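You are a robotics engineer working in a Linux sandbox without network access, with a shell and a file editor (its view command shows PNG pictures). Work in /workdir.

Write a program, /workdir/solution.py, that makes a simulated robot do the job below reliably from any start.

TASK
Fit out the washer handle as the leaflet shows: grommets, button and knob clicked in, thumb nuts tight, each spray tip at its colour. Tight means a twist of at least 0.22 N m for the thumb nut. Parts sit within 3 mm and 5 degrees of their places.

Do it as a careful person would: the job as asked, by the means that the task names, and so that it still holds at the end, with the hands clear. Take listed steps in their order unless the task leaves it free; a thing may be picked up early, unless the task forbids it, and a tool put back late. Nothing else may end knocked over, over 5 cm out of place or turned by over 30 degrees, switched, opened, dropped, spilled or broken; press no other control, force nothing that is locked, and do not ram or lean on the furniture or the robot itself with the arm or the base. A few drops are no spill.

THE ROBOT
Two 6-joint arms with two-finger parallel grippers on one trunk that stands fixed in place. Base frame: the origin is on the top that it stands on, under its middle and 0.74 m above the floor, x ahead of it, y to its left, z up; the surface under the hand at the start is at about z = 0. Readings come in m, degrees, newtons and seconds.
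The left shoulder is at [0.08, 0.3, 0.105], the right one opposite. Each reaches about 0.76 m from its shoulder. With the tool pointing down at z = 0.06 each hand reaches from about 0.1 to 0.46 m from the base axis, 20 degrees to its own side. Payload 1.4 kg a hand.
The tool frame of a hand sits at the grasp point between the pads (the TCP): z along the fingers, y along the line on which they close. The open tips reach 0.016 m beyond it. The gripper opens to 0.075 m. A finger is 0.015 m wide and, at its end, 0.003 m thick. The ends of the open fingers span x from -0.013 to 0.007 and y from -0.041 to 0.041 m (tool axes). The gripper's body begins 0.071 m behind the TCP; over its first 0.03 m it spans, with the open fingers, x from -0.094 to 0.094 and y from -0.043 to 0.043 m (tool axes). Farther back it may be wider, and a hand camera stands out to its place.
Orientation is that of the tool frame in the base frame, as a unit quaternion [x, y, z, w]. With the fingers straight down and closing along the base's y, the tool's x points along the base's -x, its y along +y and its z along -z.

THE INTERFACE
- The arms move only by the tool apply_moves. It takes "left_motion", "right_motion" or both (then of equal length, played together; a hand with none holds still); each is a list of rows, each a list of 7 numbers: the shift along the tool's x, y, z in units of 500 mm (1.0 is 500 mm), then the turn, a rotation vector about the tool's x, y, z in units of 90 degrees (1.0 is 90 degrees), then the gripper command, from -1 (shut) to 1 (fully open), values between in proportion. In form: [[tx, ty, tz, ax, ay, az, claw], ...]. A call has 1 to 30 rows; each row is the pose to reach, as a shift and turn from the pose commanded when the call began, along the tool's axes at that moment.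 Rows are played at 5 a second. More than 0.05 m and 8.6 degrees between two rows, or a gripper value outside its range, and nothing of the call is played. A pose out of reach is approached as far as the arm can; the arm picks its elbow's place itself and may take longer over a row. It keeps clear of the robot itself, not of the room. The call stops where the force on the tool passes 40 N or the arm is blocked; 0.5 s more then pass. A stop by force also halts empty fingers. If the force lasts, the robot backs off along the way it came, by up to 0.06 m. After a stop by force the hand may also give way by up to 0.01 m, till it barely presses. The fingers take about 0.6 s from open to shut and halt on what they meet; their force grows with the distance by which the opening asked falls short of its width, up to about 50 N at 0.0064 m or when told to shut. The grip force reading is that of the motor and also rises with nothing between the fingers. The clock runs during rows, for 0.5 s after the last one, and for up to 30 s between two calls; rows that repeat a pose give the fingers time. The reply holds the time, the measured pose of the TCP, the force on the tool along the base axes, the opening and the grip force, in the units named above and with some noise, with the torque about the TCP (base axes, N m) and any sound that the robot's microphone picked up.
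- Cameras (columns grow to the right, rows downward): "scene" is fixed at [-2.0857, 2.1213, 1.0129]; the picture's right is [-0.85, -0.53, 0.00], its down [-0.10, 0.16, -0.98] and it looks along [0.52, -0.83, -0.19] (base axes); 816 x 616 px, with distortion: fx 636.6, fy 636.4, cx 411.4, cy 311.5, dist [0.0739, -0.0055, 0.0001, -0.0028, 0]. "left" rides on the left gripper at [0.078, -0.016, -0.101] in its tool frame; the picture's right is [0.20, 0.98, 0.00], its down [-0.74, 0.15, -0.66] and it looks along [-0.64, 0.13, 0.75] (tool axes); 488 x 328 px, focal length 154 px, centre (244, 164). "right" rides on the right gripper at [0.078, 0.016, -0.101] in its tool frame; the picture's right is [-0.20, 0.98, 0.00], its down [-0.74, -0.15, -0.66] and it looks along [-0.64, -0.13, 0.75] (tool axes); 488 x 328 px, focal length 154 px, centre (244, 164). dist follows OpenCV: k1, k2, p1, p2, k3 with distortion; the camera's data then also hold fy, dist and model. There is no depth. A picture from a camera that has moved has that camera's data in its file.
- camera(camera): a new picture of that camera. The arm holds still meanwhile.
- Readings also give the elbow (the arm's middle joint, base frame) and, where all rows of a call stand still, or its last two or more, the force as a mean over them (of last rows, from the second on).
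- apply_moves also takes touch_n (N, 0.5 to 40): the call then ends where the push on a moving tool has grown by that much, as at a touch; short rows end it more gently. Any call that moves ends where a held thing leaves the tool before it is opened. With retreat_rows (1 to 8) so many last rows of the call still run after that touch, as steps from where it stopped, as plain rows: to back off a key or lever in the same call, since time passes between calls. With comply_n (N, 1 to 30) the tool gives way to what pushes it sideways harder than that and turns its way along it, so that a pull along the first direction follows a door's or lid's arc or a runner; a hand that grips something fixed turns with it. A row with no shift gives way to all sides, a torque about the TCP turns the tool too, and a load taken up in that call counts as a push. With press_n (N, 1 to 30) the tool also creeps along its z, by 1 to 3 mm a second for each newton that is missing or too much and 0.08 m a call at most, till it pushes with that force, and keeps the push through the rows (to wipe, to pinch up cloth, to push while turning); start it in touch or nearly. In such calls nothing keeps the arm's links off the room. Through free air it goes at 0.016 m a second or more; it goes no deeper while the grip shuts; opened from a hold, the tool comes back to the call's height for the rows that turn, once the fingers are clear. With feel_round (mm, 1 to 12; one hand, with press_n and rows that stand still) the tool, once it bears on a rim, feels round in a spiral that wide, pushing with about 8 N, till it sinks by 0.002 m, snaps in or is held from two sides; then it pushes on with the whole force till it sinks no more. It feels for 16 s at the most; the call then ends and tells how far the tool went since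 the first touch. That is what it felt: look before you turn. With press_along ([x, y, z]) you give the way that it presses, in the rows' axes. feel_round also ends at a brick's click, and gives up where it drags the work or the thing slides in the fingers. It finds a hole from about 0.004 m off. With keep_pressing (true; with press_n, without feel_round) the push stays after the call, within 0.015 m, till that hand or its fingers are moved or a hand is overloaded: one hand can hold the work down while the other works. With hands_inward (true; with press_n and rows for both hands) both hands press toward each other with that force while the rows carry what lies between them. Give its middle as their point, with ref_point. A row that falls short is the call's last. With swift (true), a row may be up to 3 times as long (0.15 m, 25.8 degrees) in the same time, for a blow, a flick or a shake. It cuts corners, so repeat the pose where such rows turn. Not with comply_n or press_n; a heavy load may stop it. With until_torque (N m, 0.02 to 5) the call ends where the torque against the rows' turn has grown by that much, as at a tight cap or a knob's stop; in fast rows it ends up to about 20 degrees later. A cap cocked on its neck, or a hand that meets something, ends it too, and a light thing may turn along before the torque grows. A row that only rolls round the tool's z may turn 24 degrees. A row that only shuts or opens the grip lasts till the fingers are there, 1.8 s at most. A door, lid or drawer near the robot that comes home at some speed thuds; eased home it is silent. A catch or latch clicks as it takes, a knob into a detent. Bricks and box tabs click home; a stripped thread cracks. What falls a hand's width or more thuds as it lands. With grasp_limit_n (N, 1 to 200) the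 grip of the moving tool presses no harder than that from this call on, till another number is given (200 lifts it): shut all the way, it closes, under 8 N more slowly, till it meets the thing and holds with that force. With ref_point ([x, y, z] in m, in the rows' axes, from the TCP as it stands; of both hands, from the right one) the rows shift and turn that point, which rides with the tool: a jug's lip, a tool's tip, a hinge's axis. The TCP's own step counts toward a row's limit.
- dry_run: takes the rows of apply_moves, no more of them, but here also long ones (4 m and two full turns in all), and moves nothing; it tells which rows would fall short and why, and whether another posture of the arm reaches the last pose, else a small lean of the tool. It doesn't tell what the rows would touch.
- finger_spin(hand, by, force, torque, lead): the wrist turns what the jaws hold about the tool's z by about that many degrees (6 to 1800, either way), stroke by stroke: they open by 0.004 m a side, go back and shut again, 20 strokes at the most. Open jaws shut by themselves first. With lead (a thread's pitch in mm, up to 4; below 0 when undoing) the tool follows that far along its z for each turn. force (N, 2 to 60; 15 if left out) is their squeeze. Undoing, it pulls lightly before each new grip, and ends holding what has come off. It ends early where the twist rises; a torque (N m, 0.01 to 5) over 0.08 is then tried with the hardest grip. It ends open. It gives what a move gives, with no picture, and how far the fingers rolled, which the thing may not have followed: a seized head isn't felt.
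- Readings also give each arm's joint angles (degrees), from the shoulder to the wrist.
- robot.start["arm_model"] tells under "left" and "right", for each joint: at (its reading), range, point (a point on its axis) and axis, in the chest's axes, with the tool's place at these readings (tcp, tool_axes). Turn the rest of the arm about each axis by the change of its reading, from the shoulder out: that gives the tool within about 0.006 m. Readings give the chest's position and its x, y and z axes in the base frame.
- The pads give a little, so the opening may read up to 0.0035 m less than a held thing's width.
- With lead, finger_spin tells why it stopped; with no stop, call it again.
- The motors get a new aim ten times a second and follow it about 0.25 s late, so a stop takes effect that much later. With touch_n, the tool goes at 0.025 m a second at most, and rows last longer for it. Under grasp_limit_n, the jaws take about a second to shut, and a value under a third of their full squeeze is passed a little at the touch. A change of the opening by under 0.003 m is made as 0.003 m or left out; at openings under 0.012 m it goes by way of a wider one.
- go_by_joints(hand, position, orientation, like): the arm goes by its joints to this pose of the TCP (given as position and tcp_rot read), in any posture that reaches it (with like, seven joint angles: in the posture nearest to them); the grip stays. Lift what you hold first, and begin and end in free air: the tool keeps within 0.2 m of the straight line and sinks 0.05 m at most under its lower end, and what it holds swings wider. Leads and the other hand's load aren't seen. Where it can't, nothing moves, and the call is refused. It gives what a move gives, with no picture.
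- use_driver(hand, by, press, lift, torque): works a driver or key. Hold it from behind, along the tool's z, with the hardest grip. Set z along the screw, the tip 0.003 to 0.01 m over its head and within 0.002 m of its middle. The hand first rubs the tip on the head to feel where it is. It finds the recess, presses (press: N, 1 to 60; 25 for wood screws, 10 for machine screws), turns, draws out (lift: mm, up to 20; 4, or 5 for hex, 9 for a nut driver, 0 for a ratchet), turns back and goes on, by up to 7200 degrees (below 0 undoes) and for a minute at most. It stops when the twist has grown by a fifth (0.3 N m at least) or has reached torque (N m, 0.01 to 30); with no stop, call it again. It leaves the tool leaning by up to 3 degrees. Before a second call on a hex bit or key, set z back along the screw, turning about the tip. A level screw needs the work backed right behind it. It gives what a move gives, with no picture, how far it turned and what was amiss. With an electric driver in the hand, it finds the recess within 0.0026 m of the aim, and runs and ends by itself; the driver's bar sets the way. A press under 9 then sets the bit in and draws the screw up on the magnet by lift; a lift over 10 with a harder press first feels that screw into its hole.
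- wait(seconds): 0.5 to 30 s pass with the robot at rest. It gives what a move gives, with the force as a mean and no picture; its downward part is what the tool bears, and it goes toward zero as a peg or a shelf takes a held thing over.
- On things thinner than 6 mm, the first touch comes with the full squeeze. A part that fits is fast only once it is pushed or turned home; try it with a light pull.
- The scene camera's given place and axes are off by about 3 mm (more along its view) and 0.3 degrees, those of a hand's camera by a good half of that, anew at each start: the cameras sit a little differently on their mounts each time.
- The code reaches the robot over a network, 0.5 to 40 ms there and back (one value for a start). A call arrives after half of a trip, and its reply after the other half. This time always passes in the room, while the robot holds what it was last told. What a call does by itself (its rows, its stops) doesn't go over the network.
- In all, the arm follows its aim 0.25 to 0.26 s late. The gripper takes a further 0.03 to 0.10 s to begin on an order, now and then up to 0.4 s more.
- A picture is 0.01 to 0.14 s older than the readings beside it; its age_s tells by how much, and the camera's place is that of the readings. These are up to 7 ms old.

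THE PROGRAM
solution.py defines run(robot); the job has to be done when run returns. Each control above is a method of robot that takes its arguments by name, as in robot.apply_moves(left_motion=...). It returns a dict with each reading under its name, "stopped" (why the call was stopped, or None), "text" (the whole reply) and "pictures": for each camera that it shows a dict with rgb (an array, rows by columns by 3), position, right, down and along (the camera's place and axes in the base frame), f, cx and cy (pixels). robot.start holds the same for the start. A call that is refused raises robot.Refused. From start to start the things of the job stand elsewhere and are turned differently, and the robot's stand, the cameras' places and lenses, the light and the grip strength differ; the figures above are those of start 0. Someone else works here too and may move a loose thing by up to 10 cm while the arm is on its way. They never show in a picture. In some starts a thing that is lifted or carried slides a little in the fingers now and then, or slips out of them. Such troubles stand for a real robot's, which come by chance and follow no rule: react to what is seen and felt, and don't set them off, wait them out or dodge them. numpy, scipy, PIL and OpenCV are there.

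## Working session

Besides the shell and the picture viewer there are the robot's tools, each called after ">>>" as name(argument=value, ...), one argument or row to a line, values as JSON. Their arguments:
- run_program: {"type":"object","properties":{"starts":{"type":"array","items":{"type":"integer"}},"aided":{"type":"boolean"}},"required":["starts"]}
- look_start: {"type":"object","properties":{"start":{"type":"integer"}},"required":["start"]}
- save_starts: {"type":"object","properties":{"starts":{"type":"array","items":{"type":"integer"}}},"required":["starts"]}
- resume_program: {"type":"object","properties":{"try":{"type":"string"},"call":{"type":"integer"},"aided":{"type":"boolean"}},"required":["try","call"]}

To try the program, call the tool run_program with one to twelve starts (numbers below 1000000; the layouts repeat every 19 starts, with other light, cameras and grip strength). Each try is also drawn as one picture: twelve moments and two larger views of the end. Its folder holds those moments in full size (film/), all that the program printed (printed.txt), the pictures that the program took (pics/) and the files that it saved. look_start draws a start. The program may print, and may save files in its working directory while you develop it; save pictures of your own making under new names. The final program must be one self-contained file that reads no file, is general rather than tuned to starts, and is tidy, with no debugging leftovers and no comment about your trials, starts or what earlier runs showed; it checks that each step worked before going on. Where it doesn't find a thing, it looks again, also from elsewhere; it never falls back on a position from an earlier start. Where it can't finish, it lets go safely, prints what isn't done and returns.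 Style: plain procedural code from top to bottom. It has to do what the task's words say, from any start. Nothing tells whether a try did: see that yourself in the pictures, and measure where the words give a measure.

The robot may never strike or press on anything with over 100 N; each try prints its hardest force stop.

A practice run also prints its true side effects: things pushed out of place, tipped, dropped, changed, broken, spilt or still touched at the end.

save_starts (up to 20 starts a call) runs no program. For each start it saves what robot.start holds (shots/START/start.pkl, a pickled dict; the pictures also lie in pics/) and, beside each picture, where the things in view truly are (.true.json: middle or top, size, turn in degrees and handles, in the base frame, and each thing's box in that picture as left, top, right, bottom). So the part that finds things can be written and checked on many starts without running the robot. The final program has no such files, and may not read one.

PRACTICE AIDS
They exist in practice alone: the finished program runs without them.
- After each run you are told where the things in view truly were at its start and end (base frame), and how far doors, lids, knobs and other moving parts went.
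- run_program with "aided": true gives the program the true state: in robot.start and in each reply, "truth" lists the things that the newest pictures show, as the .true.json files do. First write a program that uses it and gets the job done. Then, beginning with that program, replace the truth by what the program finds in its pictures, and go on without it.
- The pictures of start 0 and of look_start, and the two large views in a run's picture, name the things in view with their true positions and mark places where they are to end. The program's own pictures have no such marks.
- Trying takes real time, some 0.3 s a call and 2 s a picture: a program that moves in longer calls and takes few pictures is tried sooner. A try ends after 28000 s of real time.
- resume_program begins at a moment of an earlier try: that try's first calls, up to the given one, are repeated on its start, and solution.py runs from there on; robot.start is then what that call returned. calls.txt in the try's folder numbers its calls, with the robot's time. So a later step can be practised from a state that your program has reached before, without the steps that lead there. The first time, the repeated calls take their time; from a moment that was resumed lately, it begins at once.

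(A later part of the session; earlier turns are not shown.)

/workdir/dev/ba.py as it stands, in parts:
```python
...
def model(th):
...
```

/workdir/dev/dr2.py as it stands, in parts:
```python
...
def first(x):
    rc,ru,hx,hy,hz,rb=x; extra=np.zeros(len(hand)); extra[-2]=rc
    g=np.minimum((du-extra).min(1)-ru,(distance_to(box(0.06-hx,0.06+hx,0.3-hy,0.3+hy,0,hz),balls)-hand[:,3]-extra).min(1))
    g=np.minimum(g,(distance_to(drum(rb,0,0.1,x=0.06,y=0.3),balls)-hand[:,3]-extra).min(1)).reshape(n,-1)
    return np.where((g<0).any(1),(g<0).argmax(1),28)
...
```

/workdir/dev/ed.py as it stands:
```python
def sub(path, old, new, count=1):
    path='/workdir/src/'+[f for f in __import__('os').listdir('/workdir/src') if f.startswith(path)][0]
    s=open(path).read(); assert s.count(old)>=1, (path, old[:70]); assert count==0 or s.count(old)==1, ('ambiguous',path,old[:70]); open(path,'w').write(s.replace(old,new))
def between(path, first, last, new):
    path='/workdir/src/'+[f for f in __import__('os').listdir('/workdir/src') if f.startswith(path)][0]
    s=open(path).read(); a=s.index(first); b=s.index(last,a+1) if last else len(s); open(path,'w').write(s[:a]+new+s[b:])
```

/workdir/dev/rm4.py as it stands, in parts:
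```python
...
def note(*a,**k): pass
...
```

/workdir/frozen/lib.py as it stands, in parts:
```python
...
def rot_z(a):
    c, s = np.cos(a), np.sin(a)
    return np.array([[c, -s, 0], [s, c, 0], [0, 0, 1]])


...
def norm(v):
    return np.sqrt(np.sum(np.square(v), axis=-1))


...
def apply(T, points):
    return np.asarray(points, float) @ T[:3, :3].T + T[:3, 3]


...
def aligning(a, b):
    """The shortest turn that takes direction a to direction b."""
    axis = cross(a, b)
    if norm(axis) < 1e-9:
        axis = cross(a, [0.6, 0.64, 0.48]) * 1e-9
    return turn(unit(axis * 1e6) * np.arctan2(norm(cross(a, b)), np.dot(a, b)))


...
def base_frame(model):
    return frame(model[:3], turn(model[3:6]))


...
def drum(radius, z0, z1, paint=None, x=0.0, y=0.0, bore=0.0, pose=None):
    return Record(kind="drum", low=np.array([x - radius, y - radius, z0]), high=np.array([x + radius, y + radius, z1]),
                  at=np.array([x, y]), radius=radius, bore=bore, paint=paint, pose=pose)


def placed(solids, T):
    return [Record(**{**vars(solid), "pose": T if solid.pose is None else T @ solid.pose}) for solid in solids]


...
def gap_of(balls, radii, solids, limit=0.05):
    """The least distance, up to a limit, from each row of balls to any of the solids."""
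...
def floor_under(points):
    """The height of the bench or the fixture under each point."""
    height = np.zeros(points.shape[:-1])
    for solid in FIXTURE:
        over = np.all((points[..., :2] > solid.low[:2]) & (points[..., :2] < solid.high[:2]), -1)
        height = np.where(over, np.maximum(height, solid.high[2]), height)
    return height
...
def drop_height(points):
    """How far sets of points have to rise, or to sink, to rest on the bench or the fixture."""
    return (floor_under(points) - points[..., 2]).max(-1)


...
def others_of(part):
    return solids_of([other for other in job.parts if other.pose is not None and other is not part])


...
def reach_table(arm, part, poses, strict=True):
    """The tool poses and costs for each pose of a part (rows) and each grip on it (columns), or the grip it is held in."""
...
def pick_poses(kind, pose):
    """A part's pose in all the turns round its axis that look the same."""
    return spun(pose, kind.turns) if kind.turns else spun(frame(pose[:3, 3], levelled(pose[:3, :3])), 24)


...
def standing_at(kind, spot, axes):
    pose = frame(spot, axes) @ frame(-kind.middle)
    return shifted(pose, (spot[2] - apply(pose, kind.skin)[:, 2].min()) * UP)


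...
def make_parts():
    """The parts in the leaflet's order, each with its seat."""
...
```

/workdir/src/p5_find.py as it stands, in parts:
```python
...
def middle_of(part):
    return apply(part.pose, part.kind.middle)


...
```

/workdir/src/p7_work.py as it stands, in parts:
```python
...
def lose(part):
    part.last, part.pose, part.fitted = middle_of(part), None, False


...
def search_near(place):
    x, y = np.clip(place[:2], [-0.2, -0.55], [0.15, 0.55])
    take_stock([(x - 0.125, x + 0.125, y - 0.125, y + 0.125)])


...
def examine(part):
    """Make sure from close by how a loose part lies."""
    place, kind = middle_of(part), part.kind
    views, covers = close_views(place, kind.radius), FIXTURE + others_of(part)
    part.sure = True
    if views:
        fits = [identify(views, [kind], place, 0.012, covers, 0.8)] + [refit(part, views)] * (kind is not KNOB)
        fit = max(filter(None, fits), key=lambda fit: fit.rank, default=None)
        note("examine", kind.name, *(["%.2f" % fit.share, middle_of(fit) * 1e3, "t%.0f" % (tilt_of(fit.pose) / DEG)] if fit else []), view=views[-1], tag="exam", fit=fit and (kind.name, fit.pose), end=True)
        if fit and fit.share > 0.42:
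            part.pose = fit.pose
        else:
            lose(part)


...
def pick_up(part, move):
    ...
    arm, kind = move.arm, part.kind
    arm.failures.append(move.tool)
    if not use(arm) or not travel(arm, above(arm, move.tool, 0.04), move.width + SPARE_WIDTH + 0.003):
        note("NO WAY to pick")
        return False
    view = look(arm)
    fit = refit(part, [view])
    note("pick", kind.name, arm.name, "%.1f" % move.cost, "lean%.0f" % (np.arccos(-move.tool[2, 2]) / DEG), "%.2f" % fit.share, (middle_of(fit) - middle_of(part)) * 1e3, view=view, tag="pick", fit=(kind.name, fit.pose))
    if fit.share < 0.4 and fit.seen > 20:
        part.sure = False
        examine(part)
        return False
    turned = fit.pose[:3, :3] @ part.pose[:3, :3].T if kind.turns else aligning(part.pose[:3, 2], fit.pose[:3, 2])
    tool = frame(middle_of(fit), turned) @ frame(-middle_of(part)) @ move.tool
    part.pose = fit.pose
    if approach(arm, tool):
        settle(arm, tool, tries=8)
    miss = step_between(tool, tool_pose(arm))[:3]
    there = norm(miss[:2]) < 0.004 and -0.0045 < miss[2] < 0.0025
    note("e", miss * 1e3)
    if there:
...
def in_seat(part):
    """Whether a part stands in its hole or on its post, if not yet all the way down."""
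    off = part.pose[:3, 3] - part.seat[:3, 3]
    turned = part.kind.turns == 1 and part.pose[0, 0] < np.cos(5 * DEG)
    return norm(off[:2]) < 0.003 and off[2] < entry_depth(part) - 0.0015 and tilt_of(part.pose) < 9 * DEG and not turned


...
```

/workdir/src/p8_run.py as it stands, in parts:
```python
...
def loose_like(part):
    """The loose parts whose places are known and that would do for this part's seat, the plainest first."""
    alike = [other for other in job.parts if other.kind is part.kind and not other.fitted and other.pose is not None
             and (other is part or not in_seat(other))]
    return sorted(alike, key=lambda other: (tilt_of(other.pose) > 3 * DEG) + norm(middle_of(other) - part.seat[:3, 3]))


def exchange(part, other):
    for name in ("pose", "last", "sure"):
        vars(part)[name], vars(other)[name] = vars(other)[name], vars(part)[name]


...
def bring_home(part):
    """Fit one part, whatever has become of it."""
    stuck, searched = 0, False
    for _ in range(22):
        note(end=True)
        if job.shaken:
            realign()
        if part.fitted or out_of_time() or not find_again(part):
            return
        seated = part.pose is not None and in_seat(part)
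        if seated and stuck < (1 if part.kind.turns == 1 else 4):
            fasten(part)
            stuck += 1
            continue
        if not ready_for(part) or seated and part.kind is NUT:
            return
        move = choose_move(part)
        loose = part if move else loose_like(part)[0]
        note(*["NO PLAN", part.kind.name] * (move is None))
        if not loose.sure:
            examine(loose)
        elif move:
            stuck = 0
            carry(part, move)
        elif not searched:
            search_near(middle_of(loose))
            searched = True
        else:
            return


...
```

```bash
cd /workdir; grep -v "== " runs/032_start130/notes.txt | sed -n 1,200p | cut -c1-330 | awk 'NR<8 || /NO|STOP|examine|stock|realign/' | head -70
```

```text
#67 v24 UNFIT 0 0.00 wide stock 24 missing []
#91 v29 pick grommet left 3.3 lean24 0.91 [0.0 0.2 -0.1] e [-0.4 -0.5 -0.9] w23.4 grip 0.71 [0.2 0.8 -0.0] wide hand 0.67 hand 0.74 [-0.1 -0.6 -0.4] 1 hand 0.84 [-0.2 -0.3 -0.8] 0 enter [-0.9 1.1 -3.7] t0.1 2:1.5
#102 v31 seen1 0.90 [0.0 -0.1 1.1] t1 push 5:1.2 11:-1.2 16:-2.4 snap0 20:-3.7
#130 v36 pick grommet left 2.9 lean24 0.90 [-0.3 0.1 -0.1] e [-0.8 0.5 -0.2] w21.3 grip 0.71 [0.2 -1.5 0.1] hand 0.71 hand 0.79 hand 0.87 [-0.1 0.1 -0.8] 0 enter [-0.0 -0.5 -6.5] t0.8 2:-1.0
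#142 v38 seen1 0.91 [0.0 -0.0 0.5] t0 push 5:0.9 11:-1.0 16:-2.2 snap1 20:-3.5
#169 v43 pick grommet right 3.1 lean24 0.86 [-0.1 -0.2 -0.1] e [0.2 -0.1 -0.6] w23.4 grip 0.74 [-0.1 -0.8 -0.0] hand 0.71 hand 0.67 hand 0.71 enter [1.6 0.0 -3.3] t0.7 2:-1.7
#182 v45 seen1 0.91 [0.1 -0.0 0.9] t0 push 5:-1.7 11:-2.0 snap2 16:-6.2
#275 v64 examine stop button 0.70 [3.1 405.6 23.4] t0
#310 v72 examine soap knob 0.90 [146.5 356.9 21.5] t0
#525 v101 realign 3 [1.8 -0.5] 0.09
#669 v115 realign 3 [-0.1 -1.6] 0.12
#756 v132 wide examine green spray tip 0.59 [-188.6 -342.8 17.7] t179
#764 v135 pick green spray tip right 22.8 lean20 0.21 [0.6 -0.7 0.1] examine green spray tip 0.71 [-188.2 -343.0 17.3] t180
#773 v138 wide pick green spray tip right 23.0 lean28 0.34 [-1.4 0.3 0.0] examine green spray tip 0.63 [-188.3 -342.7 17.3] t180
#781 v141 wide pick green spray tip right 24.7 lean28 0.14 [-1.3 0.0 0.0] examine green spray tip 0.65 [-188.3 -342.8 17.3] t180
#790 v144 pick green spray tip right 25.4 lean20 0.28 [0.4 -0.5 0.1] examine green spray tip 0.63 [-188.2 -342.8 17.3] t180
#799 v147 wide pick green spray tip right 26.7 lean28 0.26 [-1.3 0.2 0.0] examine green spray tip 0.70 [-188.4 -342.7 17.4] t180
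#808 v150 pick green spray tip right 28.7 lean20 0.21 [0.4 -0.6 0.1] examine green spray tip 0.59 [-188.3 -342.8 17.5] t180
#816 v151 wide pick green spray tip right 28.3 lean12 0.56 [-0.2 1.2 0.2] STOP right hand out of reach, approached as far as the arm can: row 2 (row 2: the arm would meet the robot's body; short by 0.011 m and 0.0 degrees) e [2.6 -0.8 25.5]
#821 v153 examine green spray tip 0.60 [-188.3 -342.9 17.3] t180
#831 v156 pick green spray tip right 28.9 lean28 0.21 [-1.0 0.1 0.0] examine green spray tip 0.71 [-188.6 -342.8 17.4] t180
#840 v159 pick green spray tip right 30.8 lean28 0.16 [-0.8 -0.1 0.0] examine green spray tip 0.74 [-188.2 -342.8 17.2] t180
#849 v162 pick green spray tip right 31.7 lean20 0.21 [0.2 -0.4 0.0] examine green spray tip 0.58 [-188.3 -342.7 17.2] t180
#857 v165 pick green spray tip right 32.8 lean28 0.11 [-1.2 -0.7 0.0] examine green spray tip 0.63 [-188.7 -342.7 17.5] t180
#866 v168 pick green spray tip right 32.8 lean20 0.19 [0.8 -0.5 0.1] examine green spray tip 0.59 [-188.5 -343.0 17.3] t180
#875 v171 pick green spray tip right 34.8 lean28 0.09 [-0.8 0.1 0.0] examine green spray tip 0.61 [-188.3 -342.7 17.4] t180
#884 v174 pick green spray tip right 34.8 lean20 0.24 [0.2 -0.4 0.0] examine green spray tip 0.68 [-188.4 -342.8 17.2] t180
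#895 v177 pick green spray tip right 36.8 lean20 0.11 [0.2 -0.6 0.0] examine green spray tip 0.64 [-188.1 -342.9 17.3] t180
#903 v180 wide pick green spray tip right 36.7 lean28 0.09 [-1.3 0.2 0.0] examine green spray tip 0.75 [-188.2 -342.8 17.4] t180
#912 v183 pick green spray tip right 38.8 lean20 0.30 [0.2 -0.4 0.1] examine green spray tip 0.57 [-188.3 -342.8 17.2] t180
#921 v186 pick green spray tip right 38.7 lean28 0.20 [-0.9 0.1 0.0] examine green spray tip 0.66 [-188.2 -342.8 17.4] t180
#930 v189 pick green spray tip right 41.0 lean28 0.06 [-0.8 0.9 0.0] examine green spray tip 0.56 [-188.4 -343.0 17.2] t180
#939 v192 pick green spray tip right 40.8 lean20 0.21 [0.1 -0.5 0.0] examine green spray tip 0.63 [-188.3 -342.8 17.3] t180
#1040 v215 pick green spray tip right 44.7 lean28 0.28 [-0.9 0.1 0.0] examine green spray tip 0.59 [-188.5 -342.8 17.1] t179
#1050 v218 pick green spray tip right 45.1 lean20 0.12 [0.3 -0.3 0.0] examine green spray tip 0.65 [-188.2 -342.7 17.1] t180
#1071 v223 examine green spray tip 0.38 [-174.4 9.2 10.2] t90
#1085 v228 wide stock 5 missing []
#1092 v230 examine green spray tip 0.76 [-175.0 -5.7 11.6] t89
#1112 v235 examine green spray tip 0.85 [99.8 312.9 22.1] t90
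```

```bash
cd /workdir; for r in 111 109 102; do echo "--- $r"; grep -v "== " runs/032_start$r/notes.txt | cut -c1-520 | awk '/NO|STOP|examine|stock|REGRIP|SLIP|pop/'; done; grep -c REGRIP runs/032*/notes.txt
```

```text
--- 111
#66 v25 stock 25 missing []
#254 v65 examine grommet 0.86 [-176.4 6.9 7.1] t0
#324 v75 examine grommet 0.83 [107.2 -286.0 19.6] t0
#386 v87 pick grommet right 1.2 lean8 0.81 [-0.0 0.3 -0.0] e [-0.0 -0.3 0.6] w23.2 grip 0.78 [0.2 0.0 -0.0] hand 0.76 hand 0.80 [-0.4 -0.2 -1.6] 0 hand 0.85 [-0.0 0.1 -2.4] 0 SLIP enter [0.3 0.4 -5.6] t0.4 2:-1.6
#403 v91 examine stop button 0.80 [5.0 404.8 23.8] t0
#439 v99 wide wide examine soap knob 0.90 [148.4 357.1 20.9] t0
#536 v119 pick thumb nut left 2.0 lean0 0.78 [0.4 1.1 0.1] e [0.0 0.4 0.9] w32.4 grip 0.84 [-0.2 0.4 -0.0] hand 0.78 REGRIP 1.5 13.7 NOT ENTERED 0.4 down 0 0.0 [-176.0 12.0 0.0] t0 0.3 hand 0.82
#955 v168 examine green spray tip 0.63 [-189.2 -341.7 17.4] t180
#964 v171 wide pick green spray tip right 22.7 lean20 0.18 [0.5 0.6 0.0] examine green spray tip 0.66 [-189.1 -341.6 17.2] t180
#974 v174 pick green spray tip right 23.3 lean36 0.18 [-0.5 0.3 0.1] examine green spray tip 0.67 [-189.2 -341.6 17.2] t180
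#995 v179 examine green spray tip 0.30 [-165.9 4.3 9.8] t91
#1006 v184 stock 5 missing []
#1010 v186 examine green spray tip 0.66 [-158.5 -3.7 10.6] t91
#1031 v191 examine green spray tip 0.81 [99.5 312.1 22.1] t90
--- 109
#70 v25 UNFIT 14 0.00 stock 25 missing []
#333 v79 wide UNFIT 5 0.00 examine soap knob 0.87 [223.2 273.0 9.3] t180
#340 v82 pick soap knob left 24.4 lean12 0.00 [0.0 0.0 0.0] UNFIT 17 0.00 UNFIT 0 0.00 examine soap knob
#352 v87 stock 5 missing ['soap knob']
#389 v101 UNFIT 17 0.00 stock 14 missing ['soap knob']
#406 v109 stock 8 missing ['soap knob']
#462 v127 UNFIT 0 0.00 UNFIT 0 0.00 UNFIT 0 0.00 UNFIT 0 0.00 UNFIT 0 0.00 UNFIT 0 0.00 UNFIT 0 0.00 UNFIT 0 0.00 UNFIT 11 0.00 UNFIT 0 0.00 UNFIT 0 0.00 UNFIT 0 0.00 UNFIT 0 0.00 UNFIT 0 0.00 UNFIT 19 0.00 UNFIT 0 0.00 stock 18 missing []
#466 v129 UNFIT 4 0.00 UNFIT 24 0.00 examine soap knob 0.86 [314.8 283.9 8.9] t180
#485 v134 examine soap knob 0.82 [109.4 301.4 27.2] t92
#502 v139 examine soap knob 0.92 [100.2 299.9 21.5] t0
#897 v191 pick red spray tip right 5.0 lean32 0.90 [-0.2 -0.1 0.0] e [0.0 -0.3 -0.3] w19.1 grip 0.32 [0.3 0.3 0.0] hand 0.56 hand 0.51 enter [1.0 -0.3 -0.9] t0.4 wide hand 0.33 [-0.0 0.0 -6.5] 0 SLIP urged [-1.1 -1.7 -22.4] 4:-6.3 8:-5.6
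--- 102
#70 v24 wide stock 24 missing []
#212 v52 pick grommet left 3.9 lean24 0.92 [0.0 0.1 -0.1] e [-0.0 -0.8 -2.2] w23.0 grip 0.75 [0.3 -1.3 0.0] hand 0.74 hand 0.78 hand 0.59 [0.3 0.1 1.4] 1 enter [-0.5 -0.5 -1.2] t1.7 hand 0.65 [0.1 0.3 1.3] 2 hand 0.69 [0.1 0.3 2.0] 1 enter [-0.8 0.3 -0.1] t1.6 hand 0.63 [0.3 0.2 1.2] 1 hand 0.67 [0.0 0.2 2.5] 0 SLIP enter [0.3 -1.1 -0.3] t2.5 hand 0.51 [0.0 0.2 -0.7] 1 hand 0.74 enter [1.0 0.2 0.1] t2.7 hand 0.58 OFF 1.1 hand 0.61 hand 0.68 enter [0.4 -1.4 -0.8] t0.9 hand 0.57 [-0.0 0.3 -1.1] 1 hand 0.72 enter [-2.
#226 v57 examine grommet 0.84 [-179.3 -42.4 7.3] t0
#387 v89 pick grommet right 1.8 lean16 0.91 [-0.2 0.2 -0.0] e [-1.0 -0.3 -1.0] w23.4 grip 0.72 [0.7 0.3 0.0] hand 0.77 wide hand 0.73 hand 0.82 enter [1.1 -1.3 -1.4] t0.4 hand 0.77 hand 0.66 [0.4 0.2 1.9] 1 enter [-1.1 -0.8 -1.4] t1.8 hand 0.69 [0.5 0.1 2.0] 1 SLIP hand 0.72 enter [0.4 -0.0 -3.1] t1.9 2:1.1
#439 v100 pick grommet right 1.2 lean8 0.85 [-0.4 -0.1 0.0] e [-0.6 -0.5 -1.0] w23.6 wide grip 0.75 [0.9 3.3 0.2] hand 0.76 hand 0.68 [-0.3 -0.2 -1.3] 1 hand 0.68 [-0.4 -0.2 -1.4] 0 enter [-0.7 -0.2 -2.1] t0.5 hand 0.80 [-0.0 0.1 -2.7] 1 SLIP hand 0.80 enter [-1.1 -1.6 -1.3] t0.3 hand 0.77 hand 0.82 enter [-0.3 0.6 -6.1] t0.4 2:-1.4
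#454 v104 examine stop button 0.79 [12.1 331.9 23.7] t0
#492 v112 examine soap knob 0.94 [103.5 242.3 21.1] t0
#725 v147 examine thumb nut 0.88 [-19.2 447.3 16.8] t91
#748 v152 examine thumb nut 0.68 [-182.2 -73.5 9.5] t0
#953 v179 pick green spray tip right 3.4 lean16 0.35 [-0.8 0.6 0.0] examine green spray tip 0.86 [-151.0 -352.1 17.3] t0
runs/032_start101/notes.txt:0
runs/032_start102/notes.txt:0
runs/032_start105/notes.txt:0
runs/032_start108/notes.txt:0
runs/032_start109/notes.txt:0
runs/032_start110/notes.txt:0
runs/032_start111/notes.txt:1
runs/032_start112/notes.txt:0
runs/032_start130/notes.txt:0
runs/032_start131/notes.txt:0
```

```bash
cd /workdir; grep -B4 -A6 "OFF 7.1" runs/025_start39/notes.txt | cut -c1-500; sed -n 43,100p runs/032_start108/notes.txt | cut -c1-420
```

```text
#146 v42 seen1 0.89 [-0.0 0.1 0.8] t1 push 5:1.6 11:-1.5 snap1 16:-2.9
#146 v42 == grommet True 227
#160 v43 wide pick grommet right 3.0 lean24 0.89 [-0.3 0.3 -0.1] e [1.8 -5.7 -2.9]
#164 v45 examine grommet 0.88 [81.8 -260.3 19.4] t1
#234 v54 pick grommet right 3.0 lean24 0.90 [0.9 0.5 -0.1] e [0.9 -3.1 -1.8] w23.5 grip 0.76 [2.1 -0.8 0.2] hand 0.73 wide hand 0.73 OFF 7.1 wide hand 0.65 OFF 6.7 hand 0.69 [0.2 0.1 0.7] 0 OFF 6.6 hand 0.68 OFF 7.4 hand 0.69 [0.2 0.1 0.7] 0 OFF 6.5 NOT ENTERED 3.5 down 1 0.0 [-176.8 -133.4 1.9] t12 0.4 hand 0.68 [0.5 -0.0 0.7] 1
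#240 v57 realign 3 [0.0 -0.1] -0.02
#277 v64 pick grommet right 2.9 lean24 0.91 [0.2 0.6 -0.2] e [-0.4 0.7 1.0] w23.7 grip 0.81 [0.5 -0.2 -0.0] hand 0.79 wide hand 0.67 hand 0.70 enter [1.9 2.2 -0.3] t1.0 hand 0.53 [0.1 0.1 0.7] 1 hand 0.73 [0.2 0.0 0.8] 0 enter [0.2 -0.7 -4.0] t0.6 2:-1.0
#290 v66 wide seen1 0.83 [-0.0 0.1 1.2] t0 push 5:-1.3 11:-0.9 snap2 16:-5.1
#290 v66 == grommet True 376
#297 v68 examine grommet 0.87 [-178.7 -132.5 6.6] t0
#323 v73 pick grommet left 1.1 lean8 0.90 [-0.5 0.9 -0.0] e [-0.3 0.7 0.9] w21.9 grip 0.79 [0.6 -0.5 -0.0] hand 0.74 hand 0.83 hand 0.88 enter [0.3 -0.5 -3.5] t1.0 2:-1.3
#806 v192 stock 6 missing []
#811 v194 examine grommet 0.87 [76.9 82.9 59.1] t91
#825 v198 pick grommet left 9.4 lean3 0.79 [0.1 -0.3 -0.4] e [-0.4 1.1 0.3] w22.1 grip 0.49 [-0.3 0.3 -0.0] hand 0.51 down 0 0.88 [-176.0 -100.9 10.4] t72 0.6 hand 0.54
#832 v200 examine grommet 0.80 [-177.0 -105.4 11.0] t59
#846 v201 pick grommet right 4.7 lean35 0.54 [-0.0 -0.3 -0.6] e [9.6 -2.5 -1.4]
#850 v203 examine grommet 0.78 [-171.0 -104.7 10.9] t59
#879 v208 pick grommet left 5.6 lean19 0.83 [-0.0 -0.6 -0.2] e [-0.1 -0.1 -0.5] w23.3 grip 0.75 [0.4 -0.1 -0.0] hand 0.62 hand 0.77 hand 0.56 enter [0.1 0.6 -5.0] t2.0 2:0.0
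#889 v210 seen1 0.89 [0.0 0.1 0.6] t1 push 5:1.1 11:-1.4 snap4 16:-2.9
#889 v210 == grommet True 1166
#894 v212 UNFIT 0 0.00 UNFIT 8 0.00 examine stop button 0.81 [37.2 467.7 11.4] t180
#911 v215 pick stop button left 21.6 lean12 0.78 [-0.2 1.1 0.0] e [-0.9 -0.6 -0.9] w25.1 grip 0.57 [-0.1 -0.0 -0.0] down 1 0.0 [-68.0 -264.0 35.3] t180 0.5 hand 0.57
#917 v217 examine stop button 0.81 [-68.9 -262.7 23.7] t180
#932 v220 pick stop button left 17.1 lean36 0.82 [-0.1 -0.2 -0.0] e [0.1 0.7 0.8] w25.4 grip 0.72 [0.1 0.3 0.0] down 1 1.0 [-78.0 -258.2 27.2] t96 3.0 wide hand 0.87
#937 v222 examine stop button 0.86 [-72.5 -259.1 25.4] t68
#952 v225 wide pick stop button right 6.7 lean20 0.82 [0.8 0.8 -0.3] e [-0.4 -0.3 0.5] w25.0 grip 0.85 [0.0 -0.1 -0.0] down 0 0.0 [-173.6 -112.1 4.0] t24 1.0 hand 0.85
#956 v227 examine stop button 0.62 [-172.6 -122.8 11.6] t0
#980 v231 pick stop button left 1.1 lean0 0.67 [0.1 -0.8 -0.0] e [-0.4 0.5 0.4] w25.4 grip 0.72 [0.1 0.1 -0.0] hand 0.57 hand 0.66 enter [-0.8 0.3 -8.9] t2.0 4:1.2
#989 v233 seen1 0.47 [-0.1 0.0 1.5] t1 push 5:1.1 snap5 11:-1.3
#989 v233 == stop button True 1342
#993 v235 UNFIT 8 0.00 examine soap knob 0.93 [174.9 323.8 21.3] t0
#1023 v239 wide pick soap knob left 1.7 lean16 0.85 [0.7 1.3 -0.0] e [-0.2 -0.7 -1.1] w28.4 grip 0.74 [-1.0 0.1 -0.1] hand 0.80 hand 0.81 enter [-0.1 0.5 -10.0] t2.3 4:1.0 9:-0.6 snap6 13:-2.0
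#1023 v239 == soap knob True 1381
#1044 v244 pick hose hook left 2.4 lean0 0.80 [-0.4 0.4 0.1] e [-0.6 -1.0 -0.2] w29.1 grip 0.78 [1.2 0.6 0.1] hand 0.88 hand 0.45 enter [-1.3 -0.1 -8.2] t1.9 4:-1.9 hand 0.74
#1045 v245 seen1 0.67 [-0.5 0.1 1.3] t1
#1045 v245 == hose hook True 1409
#1078 v250 pick gun holder left 3.0 lean16 0.83 [-1.0 1.0 -0.0] e [0.0 -0.5 -3.0] w11.1 grip 0.88 [0.5 -0.4 0.0] hand 0.74 hand 0.83 enter [-0.6 -0.0 -9.0] t1.0 4:-0.8 hand 0.75
#1079 v251 seen1 0.81 [-0.8 0.4 0.2] t1
#1079 v251 == gun holder True 1449
#1100 v255 pick thumb nut left 0.8 lean0 0.90 [-0.3 0.1 0.1] e [0.6 -0.3 1.0] w32.7 grip 0.83 [-0.3 0.0 0.0] hand 0.81 hand 0.51 [0.3 -0.1 0.6] 0 enter [0.4 0.3 -7.0] t2.1 4:0.5
#1200 v261 seen1 0.65 [0.0 0.0 7.2] t1 strokes left 2.4 -290 120 0.01 -0.05 -0.05 -0.01 -0.00 -0.06 0.03 -0.03 0.01 -0.08 -0.07 -0.04 0.04 0.00 -0.00 -0.07 0.03 0.08 0.52 free -0.04
#1208 v264 realign 3 [1.0 0.0] -0.26
#1208 v264 == thumb nut True 1689
#1230 v268 pick thumb nut left 0.8 lean0 0.90 [-0.3 -0.2 0.1] e [-0.4 -0.8 0.6] w32.4 grip 0.86 [-0.1 -0.1 0.0] hand 0.82 hand 0.84 enter [0.0 0.3 -6.9] t0.9 4:-0.3
#1333 v274 seen1 0.84 [0.1 -0.0 5.9] t0 strokes left 2.4 -350 120 0.05 -0.01 -0.01 0.01 -0.07 -0.06 -0.02 0.05 -0.00 0.01 -0.05 0.01 0.02 -0.05 0.04 -0.02 0.02 0.02 0.45 free 0.02
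#1340 v277 realign 3 [0.8 -1.0] 0.20
#1340 v277 == thumb nut True 1938
#1365 v281 pick red spray tip left 4.5 lean32 0.88 [-0.6 0.3 0.1] e [0.3 0.1 0.6] w19.1 grip 0.61 [0.1 -0.1 0.0] hand 0.57 hand 0.26 enter [-1.6 -0.4 -9.8] t1.7 4:0.2 8:-0.7
#1366 v282 seen1 0.80 [-0.1 -0.1 -0.2] t0
#1366 v282 == red spray tip True 1967
#1383 v286 pick green spray tip right 6.1 lean0 0.73 [0.3 -0.4 0.1] e [0.2 -0.3 0.9] w19.1 grip 0.53 [0.5 -0.0 0.0] down rack 0 [-103.0 -341.0 16.0] t0 0.4 hand 0.75 hand 0.82 enter [-0.9 -1.2 -11.0] t3.3
#1409 v290 pick green spray tip left 2.2 lean16 0.82 [-0.6 -0.6 -0.0] e [-0.4 0.8 -0.7] w19.4 grip 0.55 [-0.0 0.1 0.0] hand 0.50 hand 0.14 enter [-0.6 0.0 -11.5] t1.1 4:-0.9 8:-0.5
#1410 v291 seen1 0.77 [-0.1 -0.2 0.2] t1
#1410 v291 == green spray tip True 2028
#1435 v295 pick white spray tip right 3.9 lean32 0.87 [-0.8 -0.3 0.1] e [-0.3 -0.3 0.7] w19.1 grip 0.63 [0.1 0.1 0.1] hand 0.77 hand 0.73 enter [-0.0 -0.3 -8.2] t0.6 4:-1.5 8:-1.5
#1436 v296 seen1 0.81 [0.1 0.2 0.5] t1
#1436 v296 == white spray tip True 2058
#1459 v300 pick blue spray tip left 2.4 lean16 0.82 [0.2 0.1 0.0] e [-0.3 0.4 -0.7] w19.4 grip 0.85 [0.0 -0.1 0.0] hand 0.61 hand 0.61 enter [-0.9 0.5 -10.8] t1.3 4:0.1 8:-0.8
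#1460 v301 seen1 0.80 [0.1 -0.1 0.2] t1
#1460 v301 == blue spray tip True 2089
#1487 v305 pick tip cleaner right 2.2 lean16 0.75 [0.6 0.1 -0.1] e [-0.4 -1.0 0.3] w13.4 grip 0.56 [0.8 -0.2 0.0] wide hand 0.56 hand 0.65 enter [1.1 -0.4 -7.8] t1.9 4:-2.4
#1488 v306 seen1 0.75 [0.0 0.1 -1.1] t0
#1488 v306 == tip cleaner True 2123
#1498 v310 stop button seen3 0.48 [0.1 0.6 0.5] t3 soap knob seen3 0.79 [0.1 -0.0 -0.1] t1 hose hook seen3 0.69 [-0.6 1.0 -0.7] t1 gun holder seen3 0.76 [-0.5 0.3 0.1] t0 thumb nut seen3 0.46 [0.0 -0.2 0.3] t1 thumb nut seen2 0.90 [0.0 0.0 1.1] t0 red spray tip seen3 0.58 [0.0 -0.2 0.8] t1 green spray tip seen3 0.69 [0.0 0.0 1.1] t1 white spray tip seen3 0.87 [0.1 0.0 0.5] t0 blue spray tip seen3 0.79 [0.0 -0.3 0.4] 
#1508 v314 seen2 0.23 [-0.2 -0.1 -1.8] t2 examine grommet 0.28 [61.7 52.5 60.3] t99
#1517 v318 stock 4 missing []
#1525 v320 NO PLAN grommet wide examine grommet 0.81 [118.6 15.8 24.6] t91
#1544 v327 NO PLAN grommet stock 7 missing []
#1544 v327 NO PLAN grommet == grommet False 2245
```

```bash
cd /workdir/dev; python - <<'E'
from ed import *
sub('p8','''             and (other is part or not in_seat(other))]
    return sorted(alike, key''','''             and (other is part or not in_seat(other))]
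    blocking = [other for other in alike if norm((middle_of(other) - part.seat[:3, 3])[:2]) < 0.025]
    return sorted(blocking or alike, key''')
sub('p8','''    """The loose parts whose places are known and that would do for this part's seat, the plainest first."""''',
'''    """The loose parts that would do for this part's seat, the plainest first. One that blocks the seat is the only choice."""''')
sub('p8','''        seated = part.pose is not None and in_seat(part)
''','''        exchange(part, loose_like(part)[0])
        seated = in_seat(part)
''')
sub('p8','''        loose = part if move else loose_like(part)[0]
        note(*["NO PLAN", part.kind.name] * (move is None))
        if not loose.sure:
            examine(loose)''','''        note(*["NO PLAN", part.kind.name] * (move is None))
        if not part.sure:
            examine(part)''')
sub('p8','search_near(middle_of(loose))','search_near(middle_of(part))')
sub('p7','''    """Make sure from close by how a loose part lies."""''','''    """Make sure from close by how a loose part lies. Its "sure" counts the looks in a row that agree on that."""''')
sub('p7','''    part.sure = True
    if views:''','''    part.sure += 1
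    if views:''')
sub('p7','''            part.pose = fit.pose
        else:
            lose(part)''','''            part.pose, part.sure = fit.pose, part.sure if norm(middle_of(fit) - place) < 0.002 else 1
        else:
            lose(part)''')
sub('p7','''    if fit.share < 0.4 and fit.seen > 20:
        part.sure = False
        examine(part)
        return False
''','''    if fit.share < 0.4 and fit.seen > 20 and part.sure < 2:
        examine(part)
        return False
    if fit.share < 0.4 and norm(middle_of(fit) - middle_of(part)) > 0.003:
        fit.pose = part.pose
''')
E
grep -n "\.sure\|sure=" ../src/*.py; sed -n 75,125p ../src/p2_scene.py; sed -n 255,314p ../src/p5_find.py
```

```text
../src/p5_find.py:313:                part.sure = fit.share > 0.62 and tilt_of(fit.pose) < 3 * DEG and fit.kind is not KNOB
../src/p6_plan.py:197:                   sure=False, pushes=0, regrips=0, turned=0.0, clicked=False, fitted=False, failures=0)
../src/p7_work.py:97:    part.sure += 1
../src/p7_work.py:103:            part.pose, part.sure = fit.pose, part.sure if norm(middle_of(fit) - place) < 0.002 else 1
../src/p7_work.py:188:    if fit.share < 0.4 and fit.seen > 20 and part.sure < 2:
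../src/p7_work.py:207:        part.sure = False
../src/p7_work.py:216:        part.regrips, part.sure = part.regrips + 1, False
../src/p7_work.py:223:        part.pose, part.last, part.sure = part.origin, None, False
../src/p7_work.py:301:    part.pose, part.sure = option.rest @ inverse(option.pose) @ pose, option.cost == 0 and tilt_of(pose) < DEG
../src/p8_run.py:103:        if not part.sure:

def hidden(points, eye, solids, shrink=0.0002):
    covered = np.zeros(len(points), bool)
    for solid in solids:
        enter, leave = ray_spans(solid, points, eye - points, shrink)
        covered |= (leave > np.maximum(enter, 0)) & (enter < 1)
    return covered


# ---------------------------------------------------------------- the handle on its board

BOARD_Z, RACK_Z, PANEL_Z = 0.012, 0.032, 0.0462
TIP_COLOURS = ["red", "yellow", "green", "white", "blue"]
TIP_HOLES = [np.array([0.06, 0.1 - 0.05 * k]) for k in range(5)]
BUTTON_HOLE, SPINDLE, CLEANER_HOLE = np.array([-0.04, 0.065]), np.array([-0.04, 0.0]), np.array([-0.04, -0.065])
STUD_X, PIN_X, STUD_Y = -0.06, -0.03, 0.145
RACK_HOLES = [np.array([-0.105 + 0.05 * k, -0.34]) for k in range(5)]
LABEL_X = 0.0334

BOARD = box(-0.1366, 0.1766, -0.4266, 0.4266, 0, BOARD_Z)
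BOARD_RIM = box(-0.14, 0.18, -0.43, 0.43, 0, 0.01)
RACK = box(-0.125, 0.165, -0.355, -0.325, BOARD_Z, RACK_Z)
PANEL = box(-0.09, 0.09, -0.19, 0.19, PANEL_Z - 0.004, PANEL_Z)
TUBES = [box(-0.12, 0.15, s * 0.19 - 0.016, s * 0.19 + 0.016, BOARD_Z, 0.04) for s in (-1, 1)]
TUBES.append(box(0.133, 0.167, -0.19, 0.19, BOARD_Z, 0.04))
FIXTURE = [BOARD, BOARD_RIM, RACK, PANEL] + TUBES
BENCH = box(-1, 1, -2, 2, -0.2, 0)
POSTS = [drum(0.003, PANEL_Z, PANEL_Z + height, x=x, y=y) for height, x, y in
         [(0.021, STUD_X, STUD_Y), (0.021, STUD_X, -STUD_Y), (0.009, PIN_X, STUD_Y), (0.009, PIN_X, -STUD_Y),
          (0.012, *SPINDLE)]]
# The leaflet and the washing behind the board.
BACKDROP = [box(0, 0.2, -0.22, 0.22, -0.1, 0.33, pose=frame([0.198, 0, 0], rot_y(36 * DEG))),
            box(0.205, 0.42, -0.51, -0.25, 0, 0.07), box(0.24, 0.42, -0.51, -0.25, 0, 0.145)]

LABEL_COLOURS = np.array([(180, 35, 35), (220, 185, 30), (50, 140, 60), (200, 200, 200), (50, 80, 180)])
PANEL_EDGES = np.vstack(
    [with_contrast(rectangle(-0.09, 0.09, -0.19, 0.19, PANEL_Z, 0.008, 0.004), (-1, -1, -1)),
     with_contrast(circle(*BUTTON_HOLE, PANEL_Z, 0.0102, 0.003)),
     with_contrast(circle(*CLEANER_HOLE, PANEL_Z, 0.0033, 0.002), (-1, -1, -1))]
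    + [with_contrast(circle(*hole, PANEL_Z, 0.0095, 0.004)) for hole in TIP_HOLES]
    + [with_contrast(rectangle(LABEL_X - 0.0079, LABEL_X + 0.0079, y - 0.0201, y + 0.0201, PANEL_Z + 0.0005,
                               0.003, 0.003), colour - 62) for (_, y), colour in zip(TIP_HOLES, LABEL_COLOURS)])
BOARD_EDGES = np.vstack(
    [with_contrast(rectangle(-0.1363, 0.1766, -0.4265, 0.4265, BOARD_Z, 0.01, 0.004), (-0.5, 0.25, 1)),
     with_contrast(rectangle(-0.14, 0.18, -0.43, 0.43, 0.01, 0.01, 0.004), (1, 0.3, -0.5)),
     with_contrast(rectangle(-0.125, 0.165, -0.355, -0.325, RACK_Z, 0.008, 0.002))]
    + [with_contrast(circle(*hole, RACK_Z, 0.006, 0.004)) for hole in RACK_HOLES])


def board_edges():
    """The board's edges in the work frame, which moves with the handle."""
        seen = seen[~hidden(spots[seen], eye, FIXTURE + known, -0.001)]
        if len(seen):
            like = cv2.GaussianBlur(np.split(paint_maps(view), len(PAINTS))[paint], (0, 0), 2.0)
            like = sample(like, pixels[seen][:, None])[:, 0] / 255
            if paint in (WHITE, GREY):
                behind = eye + (spots[seen] - eye) * ((eye[2] - BOARD_Z) / (eye[2] - spots[seen, 2]))[:, None]
                on_mat = distance_to(BOARD, behind) < 0.007
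                like = np.where(on_mat, sample(oddness(view), pixels[seen][:, None])[:, 0], like)
            if paint == BLACK:
                behind = eye + (spots[seen] - eye) * ((eye[2] - PANEL_Z) / (eye[2] - spots[seen, 2]))[:, None]
                like *= np.where(distance_to(PANEL, behind) < 0.002, sample(darkness(view), pixels[seen][:, None])[:, 0], 1)
            weight = np.minimum(0.2 / norm(spots[seen] - eye), 1.5) ** 2
            votes[seen] += weight * like
            weights[seen] += weight
    votes, places = votes / weights, []
    while votes.max() > 0.3 and len(places) < 24:
        near = norm(spots[:, :2] - spots[votes.argmax(), :2]) < 0.014
        places.append(np.average(spots[near], 0, votes[near] ** 4))
        votes[norm(spots[:, :2] - places[-1][:2]) < 0.02] = 0
    return places


def solids_of(parts):
    return [solid for part in parts for solid in placed(part.kind.solids, part.pose)]


def others_of(part):
    return solids_of([other for other in job.parts if other.pose is not None and other is not part])


def overlaps(fit, others):
    return gap_of(apply(fit.pose, fit.kind.centre)[None], np.zeros(1), solids_of(others)) < 0.003 or any(
        norm(middle_of(fit) - middle_of(other)) < 0.012 for other in others)


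def find_parts(views, regions):
    """Search pictures for the missing parts within some regions."""
    spots = np.array([(x, y, z) for region in regions for x in np.arange(*region[:2], 0.006)
                      for y in np.arange(*region[2:], 0.006) for z in (0.009, 0.024)])
    spots[:, 2] += floor_under(spots)
    spots = spots[gap_of(spots[:, None], np.zeros(1), BACKDROP) > 0]
    wanted = [part for part in job.parts if part is not job.left.held and part is not job.right.held]
    for paint in (LIME, RED, BLUE, YELLOW, GREEN, ORANGE, BLACK, GREY, WHITE):
        kinds = [part.kind for part in wanted if part.pose is None
                 and (part.kind.paint == paint or part.kind is BUTTON and paint == RED)]
        known = [part for part in job.parts if part.pose is not None]
        covers, fits = solids_of(known), []
        for place in places_of(paint, views, spots, covers) if kinds else []:
            sure = [fit for fit in fits if fit.share > 0.66]
            if len(sure) >= len(kinds):
                break
            if gap_of(place[None], np.zeros(1), solids_of(sure)) > 0.01:
                fit = identify(views, list({kind.name: kind for kind in kinds}.values()), place, 0.009, FIXTURE + covers)
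                fits += [fit] if fit and fit.share > 0.4 and not overlaps(fit, known + sure) else []
        for fit in sorted(fits, key=lambda fit: -fit.rank):
            part = next((part for part in wanted if part.kind is fit.kind and part.pose is None), None)
            if part and not overlaps(fit, known):
                part.pose, part.last = fit.pose, None
                part.sure = fit.share > 0.62 and tilt_of(fit.pose) < 3 * DEG and fit.kind is not KNOB
                known.append(part)
```

```bash
cd /workdir; for f in runs/0{19,22,25,27,32}_start*/notes.txt; do n=$(grep -c "stock" $f); if [ $n -gt 1 ] || grep -q "left the tool\|GONE" $f; then echo "$f stock=$n left=$(grep -c 'left the tool' $f) gone=$(grep -c GONE $f)"; fi; done; grep -h -A2 "left the tool" runs/0{22,25,27}_start*/notes.txt | cut -c1-360 | head -50
```

```text
runs/019_start11/notes.txt stock=3 left=0 gone=0
runs/019_start13/notes.txt stock=3 left=0 gone=0
runs/019_start17/notes.txt stock=19 left=0 gone=0
runs/019_start2/notes.txt stock=5 left=1 gone=0
runs/019_start6/notes.txt stock=4 left=0 gone=0
runs/022_start20/notes.txt stock=2 left=0 gone=1
runs/022_start22/notes.txt stock=2 left=0 gone=0
runs/022_start24/notes.txt stock=2 left=0 gone=0
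runs/022_start26/notes.txt stock=2 left=1 gone=0
runs/022_start27/notes.txt stock=2 left=0 gone=0
runs/022_start33/notes.txt stock=1 left=0 gone=2
runs/022_start35/notes.txt stock=3 left=0 gone=1
runs/022_start36/notes.txt stock=20 left=1 gone=0
runs/025_start39/notes.txt stock=5 left=0 gone=0
runs/025_start41/notes.txt stock=1 left=0 gone=2
runs/025_start47/notes.txt stock=2 left=0 gone=2
runs/025_start49/notes.txt stock=2 left=1 gone=1
runs/025_start50/notes.txt stock=5 left=1 gone=1
runs/025_start53/notes.txt stock=1 left=0 gone=1
runs/025_start54/notes.txt stock=2 left=0 gone=0
runs/025_start56/notes.txt stock=1 left=0 gone=1
runs/027_start57/notes.txt stock=6 left=0 gone=0
runs/027_start59/notes.txt stock=3 left=0 gone=1
runs/027_start63/notes.txt stock=2 left=1 gone=0
runs/027_start64/notes.txt stock=2 left=2 gone=1
runs/027_start65/notes.txt stock=2 left=0 gone=0
runs/027_start67/notes.txt stock=2 left=0 gone=0
runs/032_start105/notes.txt stock=1 left=0 gone=1
runs/032_start108/notes.txt stock=5 left=2 gone=2
runs/032_start109/notes.txt stock=5 left=0 gone=0
runs/032_start111/notes.txt stock=2 left=0 gone=0
runs/032_start112/notes.txt stock=1 left=0 gone=2
runs/032_start130/notes.txt stock=2 left=0 gone=0
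runs/032_start131/notes.txt stock=2 left=0 gone=0
#322 v71 pick grommet right 1.2 lean8 0.84 [-0.4 1.6 -0.0] e [-0.7 0.9 1.0] w23.5 grip 0.77 [1.1 1.3 0.0] STOP stopped in row 2 (right hand): the held thing left the tool; the commanded pose is now the measured one hand 0.73 hand 0.82 hand 0.85 enter [0.1 0.8 -4.1] t1.3 2:-2.3
#332 v73 seen1 0.84 [0.1 0.0 0.6] t1 push 5:-1.2 11:-1.9 16:-3.1 snap
#332 v73 == grommet True 408
--
#232 v53 pick grommet right 3.0 lean24 0.87 [-0.0 0.4 -0.1] e [-0.3 0.6 1.2] w24.1 grip 0.81 [0.5 -0.1 -0.0] STOP stopped in row 1 (right hand): the held thing left the tool; the commanded pose is now the measured one hand 0.68 hand 0.60 [-0.2 0.1 -0.9] 0 hand 0.71 enter [-0.4 -0.9 -5.5] t0.9 2:-1.6
#244 v55 seen1 0.88 [0.0 0.0 1.2] t0 push 5:-0.9 11:-2.5 16:-6.0 snap
#244 v55 == grommet True 363
--
#348 v81 pick hose hook left 2.6 lean0 0.91 [-0.3 0.9 0.0] e [-0.7 0.3 1.2] w29.1 grip 0.94 [0.3 0.5 0.1] STOP stopped in row 12 (left hand): the held thing left the tool; the commanded pose is now the measured one NO WAY to enter NOT ENTERED 1.0
#360 v86 wide wide stock 5 missing []
#365 v88 examine hose hook 0.87 [16.2 151.9 85.5] t67
--
#428 v111 pick gun holder left 1.6 lean16 0.87 [-0.4 -2.2 0.1] e [1.1 0.1 -0.7] w42.9 grip 0.88 [0.1 0.5 0.0] STOP stopped in row 9 (left hand): the held thing left the tool; the commanded pose is now the measured one NO WAY to enter NOT ENTERED 1.1
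#441 v116 wide stock 5 missing []
#446 v118 wide examine gun holder 0.86 [205.9 326.7 36.0] t12
--
#256 v65 pick grommet right 1.3 lean8 0.82 [0.0 0.2 -0.0] e [0.2 0.2 -0.5] w23.6 grip 0.76 [0.5 -0.3 -0.0] STOP stopped in row 1 (right hand): the held thing left the tool; the commanded pose is now the measured one hand 0.82 hand 0.80 hand 0.87 enter [-0.2 -0.1 -6.0] t0.9 2:-1.7
#268 v67 seen1 0.86 [0.1 0.1 0.6] t2 push 5:-1.1 11:-1.7 snap4 16:-3.6
#268 v67 == grommet True 396
--
#104 v30 pick grommet left 3.1 lean24 0.90 [0.0 0.0 -0.1] e [-0.5 1.0 -0.8] w23.5 grip 0.76 [0.4 -0.9 0.1] STOP stopped in row 2 (left hand): the held thing left the tool; the commanded pose is now the measured one hand 0.70 hand 0.74 hand 0.62 [-0.1 0.0 -0.7] 1 enter [1.4 -1.1 -4.9] t0.7 2:-0.0
#115 v32 seen1 0.90 [-0.0 0.0 0.8] t0 push 5:2.6 11:-0.5 snap0 16:-2.7
#115 v32 == grommet True 204
--
#372 v83 pick grommet right 18.7 lean18 0.85 [0.4 0.3 0.0] e [-0.7 -0.9 0.0] STOP stopped in row 2 (right hand): the held thing left the tool; the commanded pose is now the measured one w23.4 grip 0.85 [-1.7 -0.6 -0.1] hand 0.54 down 2 1.0 [-176.0 -127.5 15.0] t96 2.6 UNFIT 134 0.40 hand 0.31
#376 v85 examine grommet 0.85 [-176.6 -126.6 10.8] t60
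#392 v86 pick grommet left 4.6 lean44 0.61 [-0.2 -1.0 -0.0] e [-4.5 3.4 -4.1]
```

```bash
cd /workdir/dev; cat > rm5.py <<'E'
from tl import *
import matplotlib
E
cat > rm5.py <<'E'
from tl import *
job.parts=make_parts()
rng=np.random.default_rng(1)
for a in job.arms: a.model[:2]=[-0.315,-0.09]; a.width=.075
for p in job.parts[:int(sys.argv[2])]: p.pose=p.seat; p.fitted=True
part=job.parts[int(sys.argv[1])]; part.fitted=False; kind=part.kind
xs=np.arange(0.3,-0.3,-0.025); ys=np.arange(0.5,-0.55,-0.03)
print(kind.name,[np.round(np.arccos(r[2])/DEG) for r in kind.rests])
rows=[[] for x in xs]
for up in [kind.rests[int(i)] for i in sys.argv[3].split(',')]:
  for x,row in zip(xs,rows):
    s=''
    for y in ys:
        spot=np.array([x,y,0.]); spot[2]=floor_under(spot)
        T=standing_at(kind,spot,rot_z(rng.uniform(0,6.28))@aligning(up,UP)); part.pose=None
        skin=apply(T,kind.skin)
        feet=placed([drum(0.04,0,.1,x=.06,y=s*.3) for s in (1,-1)]+[drum(.05,0,.1)],base_frame(job.left.model))
        if drop_height(skin)>0.001 or gap_of(skin[None],np.zeros(1),others_of(part)+BACKDROP+feet)[0]<0.001: s+=' '; continue
        part.pose=T
        c=min(reach_table(a,part,pick_poses(kind,T),False)[1].min() for a in job.arms)
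        s+='#' if c==np.inf else '+' if c>9 else '.'
    row.append(s)
for x,row in zip(xs,rows): print('%5.0f'%(x*1e3),' | '.join(row))
E
(timeout 550 python rm5.py 1 1 0,1,2 > /tmp/a.txt &  timeout 550 python rm5.py 13 13 0,1,2 > /tmp/b.txt; wait); cat /tmp/a.txt /tmp/b.txt
```

```text
grommet [np.float64(0.0), np.float64(63.0), np.float64(90.0), np.float64(180.0)]
  300 .........                           | ........#                           | ##.#...#.                          
  275 .........                           | .........                           | ..#......                          
  250 .........                           | .........                           | .........                          
  225 .........                           | .........                           | .........                         .
  200 .........                           | .........                           | .........                         #
  175 .. .......              .... .. ... | .. ........             .... .. ... | ...........             .... .. ...
  150 .. ............................ ... | .. ............................ ... | .. ............................ ...
  125 .. ........            ........ ... | .. ........            . ...... ... | .. ........            . ...... ...
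  100 .. ........            ........ ... | .. ........            . .. . . ... | ...........   .     . #. ...... ...
   75 .. ..........  ........ ....... ... | .......... ..  ........ ..... . ... | .. ..........  ........ +.... . ...
   50 .. ..........  ........ ....... ... | .. ....... ..  ........ ..... . ... | .. .......... ......... ....... ...
   25 .. .................... ....... ... | .. ....... ............ #...... ... | .. .................... ....... ...
   -0 .. .................... ....... ... | .. ....... ............ ....... ... | ....................... #...... ...
  -25 .. .................... ....... ... | .. ....................  ...... ... | .. .................... #.. ... ...
  -50 .. .................... ....... ... | .. .................... ..... . ... | ....................... #...... ...
  -75 .. .................... ....... ... | .. .................... +.. ... ... | .. .................... #...... ...
 -100 .. ........            ........ ... | .. ........            . .... . ... | .. ........        .   . ...... ...
 -125 .. .......  ........... .... .. ... | .. .......  ..........+ .... .. ... | .. .......  ..........# .... .. ...
 -150 ...                             ... | ....       .   .      .         ... | ...         .      .      .    ....
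 -175 ................................... | .........#...................#..... | .........+...................+#....
 -200 ........####.................####.. | .......+.#.#+.............#.#+ .#+. | ........#####...............####...
 -225 .......##   #..............##   #.. | ......###   #.............###   ##. | ......###   ##............###   #..
 -250 .......#    ##.....##+.....#    ##. | ......##    ##....####....##    ##. | ......##    ##....###.....##    ##.
 -275 .......#    ##....    ....##    ##. | ......###   ##...+    #...+##   #+. | ......###   ##...#    #....##   ##.
green spray tip [np.float64(0.0), np.float64(90.0), np.float64(180.0)]
  300 .........                           | ....#...+                           | .........                          
  275 .........                           | .#.......                           | .........                          
  250 .........                           | .........                           | .........                          
  225 .........                           | .........                           | .........                          
  200 ..........                        . | .........                         . | .........                         .
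  175 ...........             .... .. ... | .. .......              ...# .. ... | .. ........             .... .. ...
  150 ............................... ... | .. ........................#. . ... | .. ............................ ...
  125 ...........            ........ ... | .. ........            . ...... ... | .. ........            ........ ...
  100 ...........            ........ ... | .. ........            ........ ... | .. ........            ........ ...
   75 ............. . .  . .. ....... ... | .. ....... ..      . ..  .. . . ... | .. ....... .. . .  . .. ....... ...
   50 ............. . .  . .. ....... ... | .......... ..         .  .. . . ... | .. ....... ..        .. ....... ...
   25 ....................... ....... ... | .. ....... ............ #..+. . ... | .. ....... ............ ....... ...
   -0 ...........  ........   ....... ... | ..........   ........    .. . . ... | .. .......   ........   ....... ...
  -25 ............ ...  ...   ....... ... | .. ........  .    ...   ... ... ... | .. .......   .    ...   ....... ...
  -50 ............ .    ...   ....... ... | ..........   .    ...    .. . . ... | .. .......   .    ...   ....... ...
  -75 ............ ........   ....... ... | .. ........  ........   +.. .#. ... | .. .......   ........   ....... ...
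 -100 ...........         .  ........ ... | .. ........            .... . . ... | .. ........            ........ ...
 -125 ..........  ........... .... .. ... | .. .......  ........... ...  .. ... | .. .......  ........... .... .. ...
 -150 ................................... | ... . .       . . .        .   .... | ...    .      ..                ...
 -175 ................................... | .........##..................#..... | ...................................
 -200 ........###..................+##+.. | .......... ##...............#. .+.. | ........####..................#+...
 -225 .......##   #..............##   #.. | ......###   #.............###   ##. | .......##   #..............##   #..
 -250 .......#    ##.....##+.....#    ##. | .......#    ##.....###.....#    ##. | .......#    ##.....##+.....#    ##.
 -275 .......##   ##....#   ....###   ##. | ......##    ##..#.    #+...##   ##. | .......##   ##....#   +....##   ##.
```

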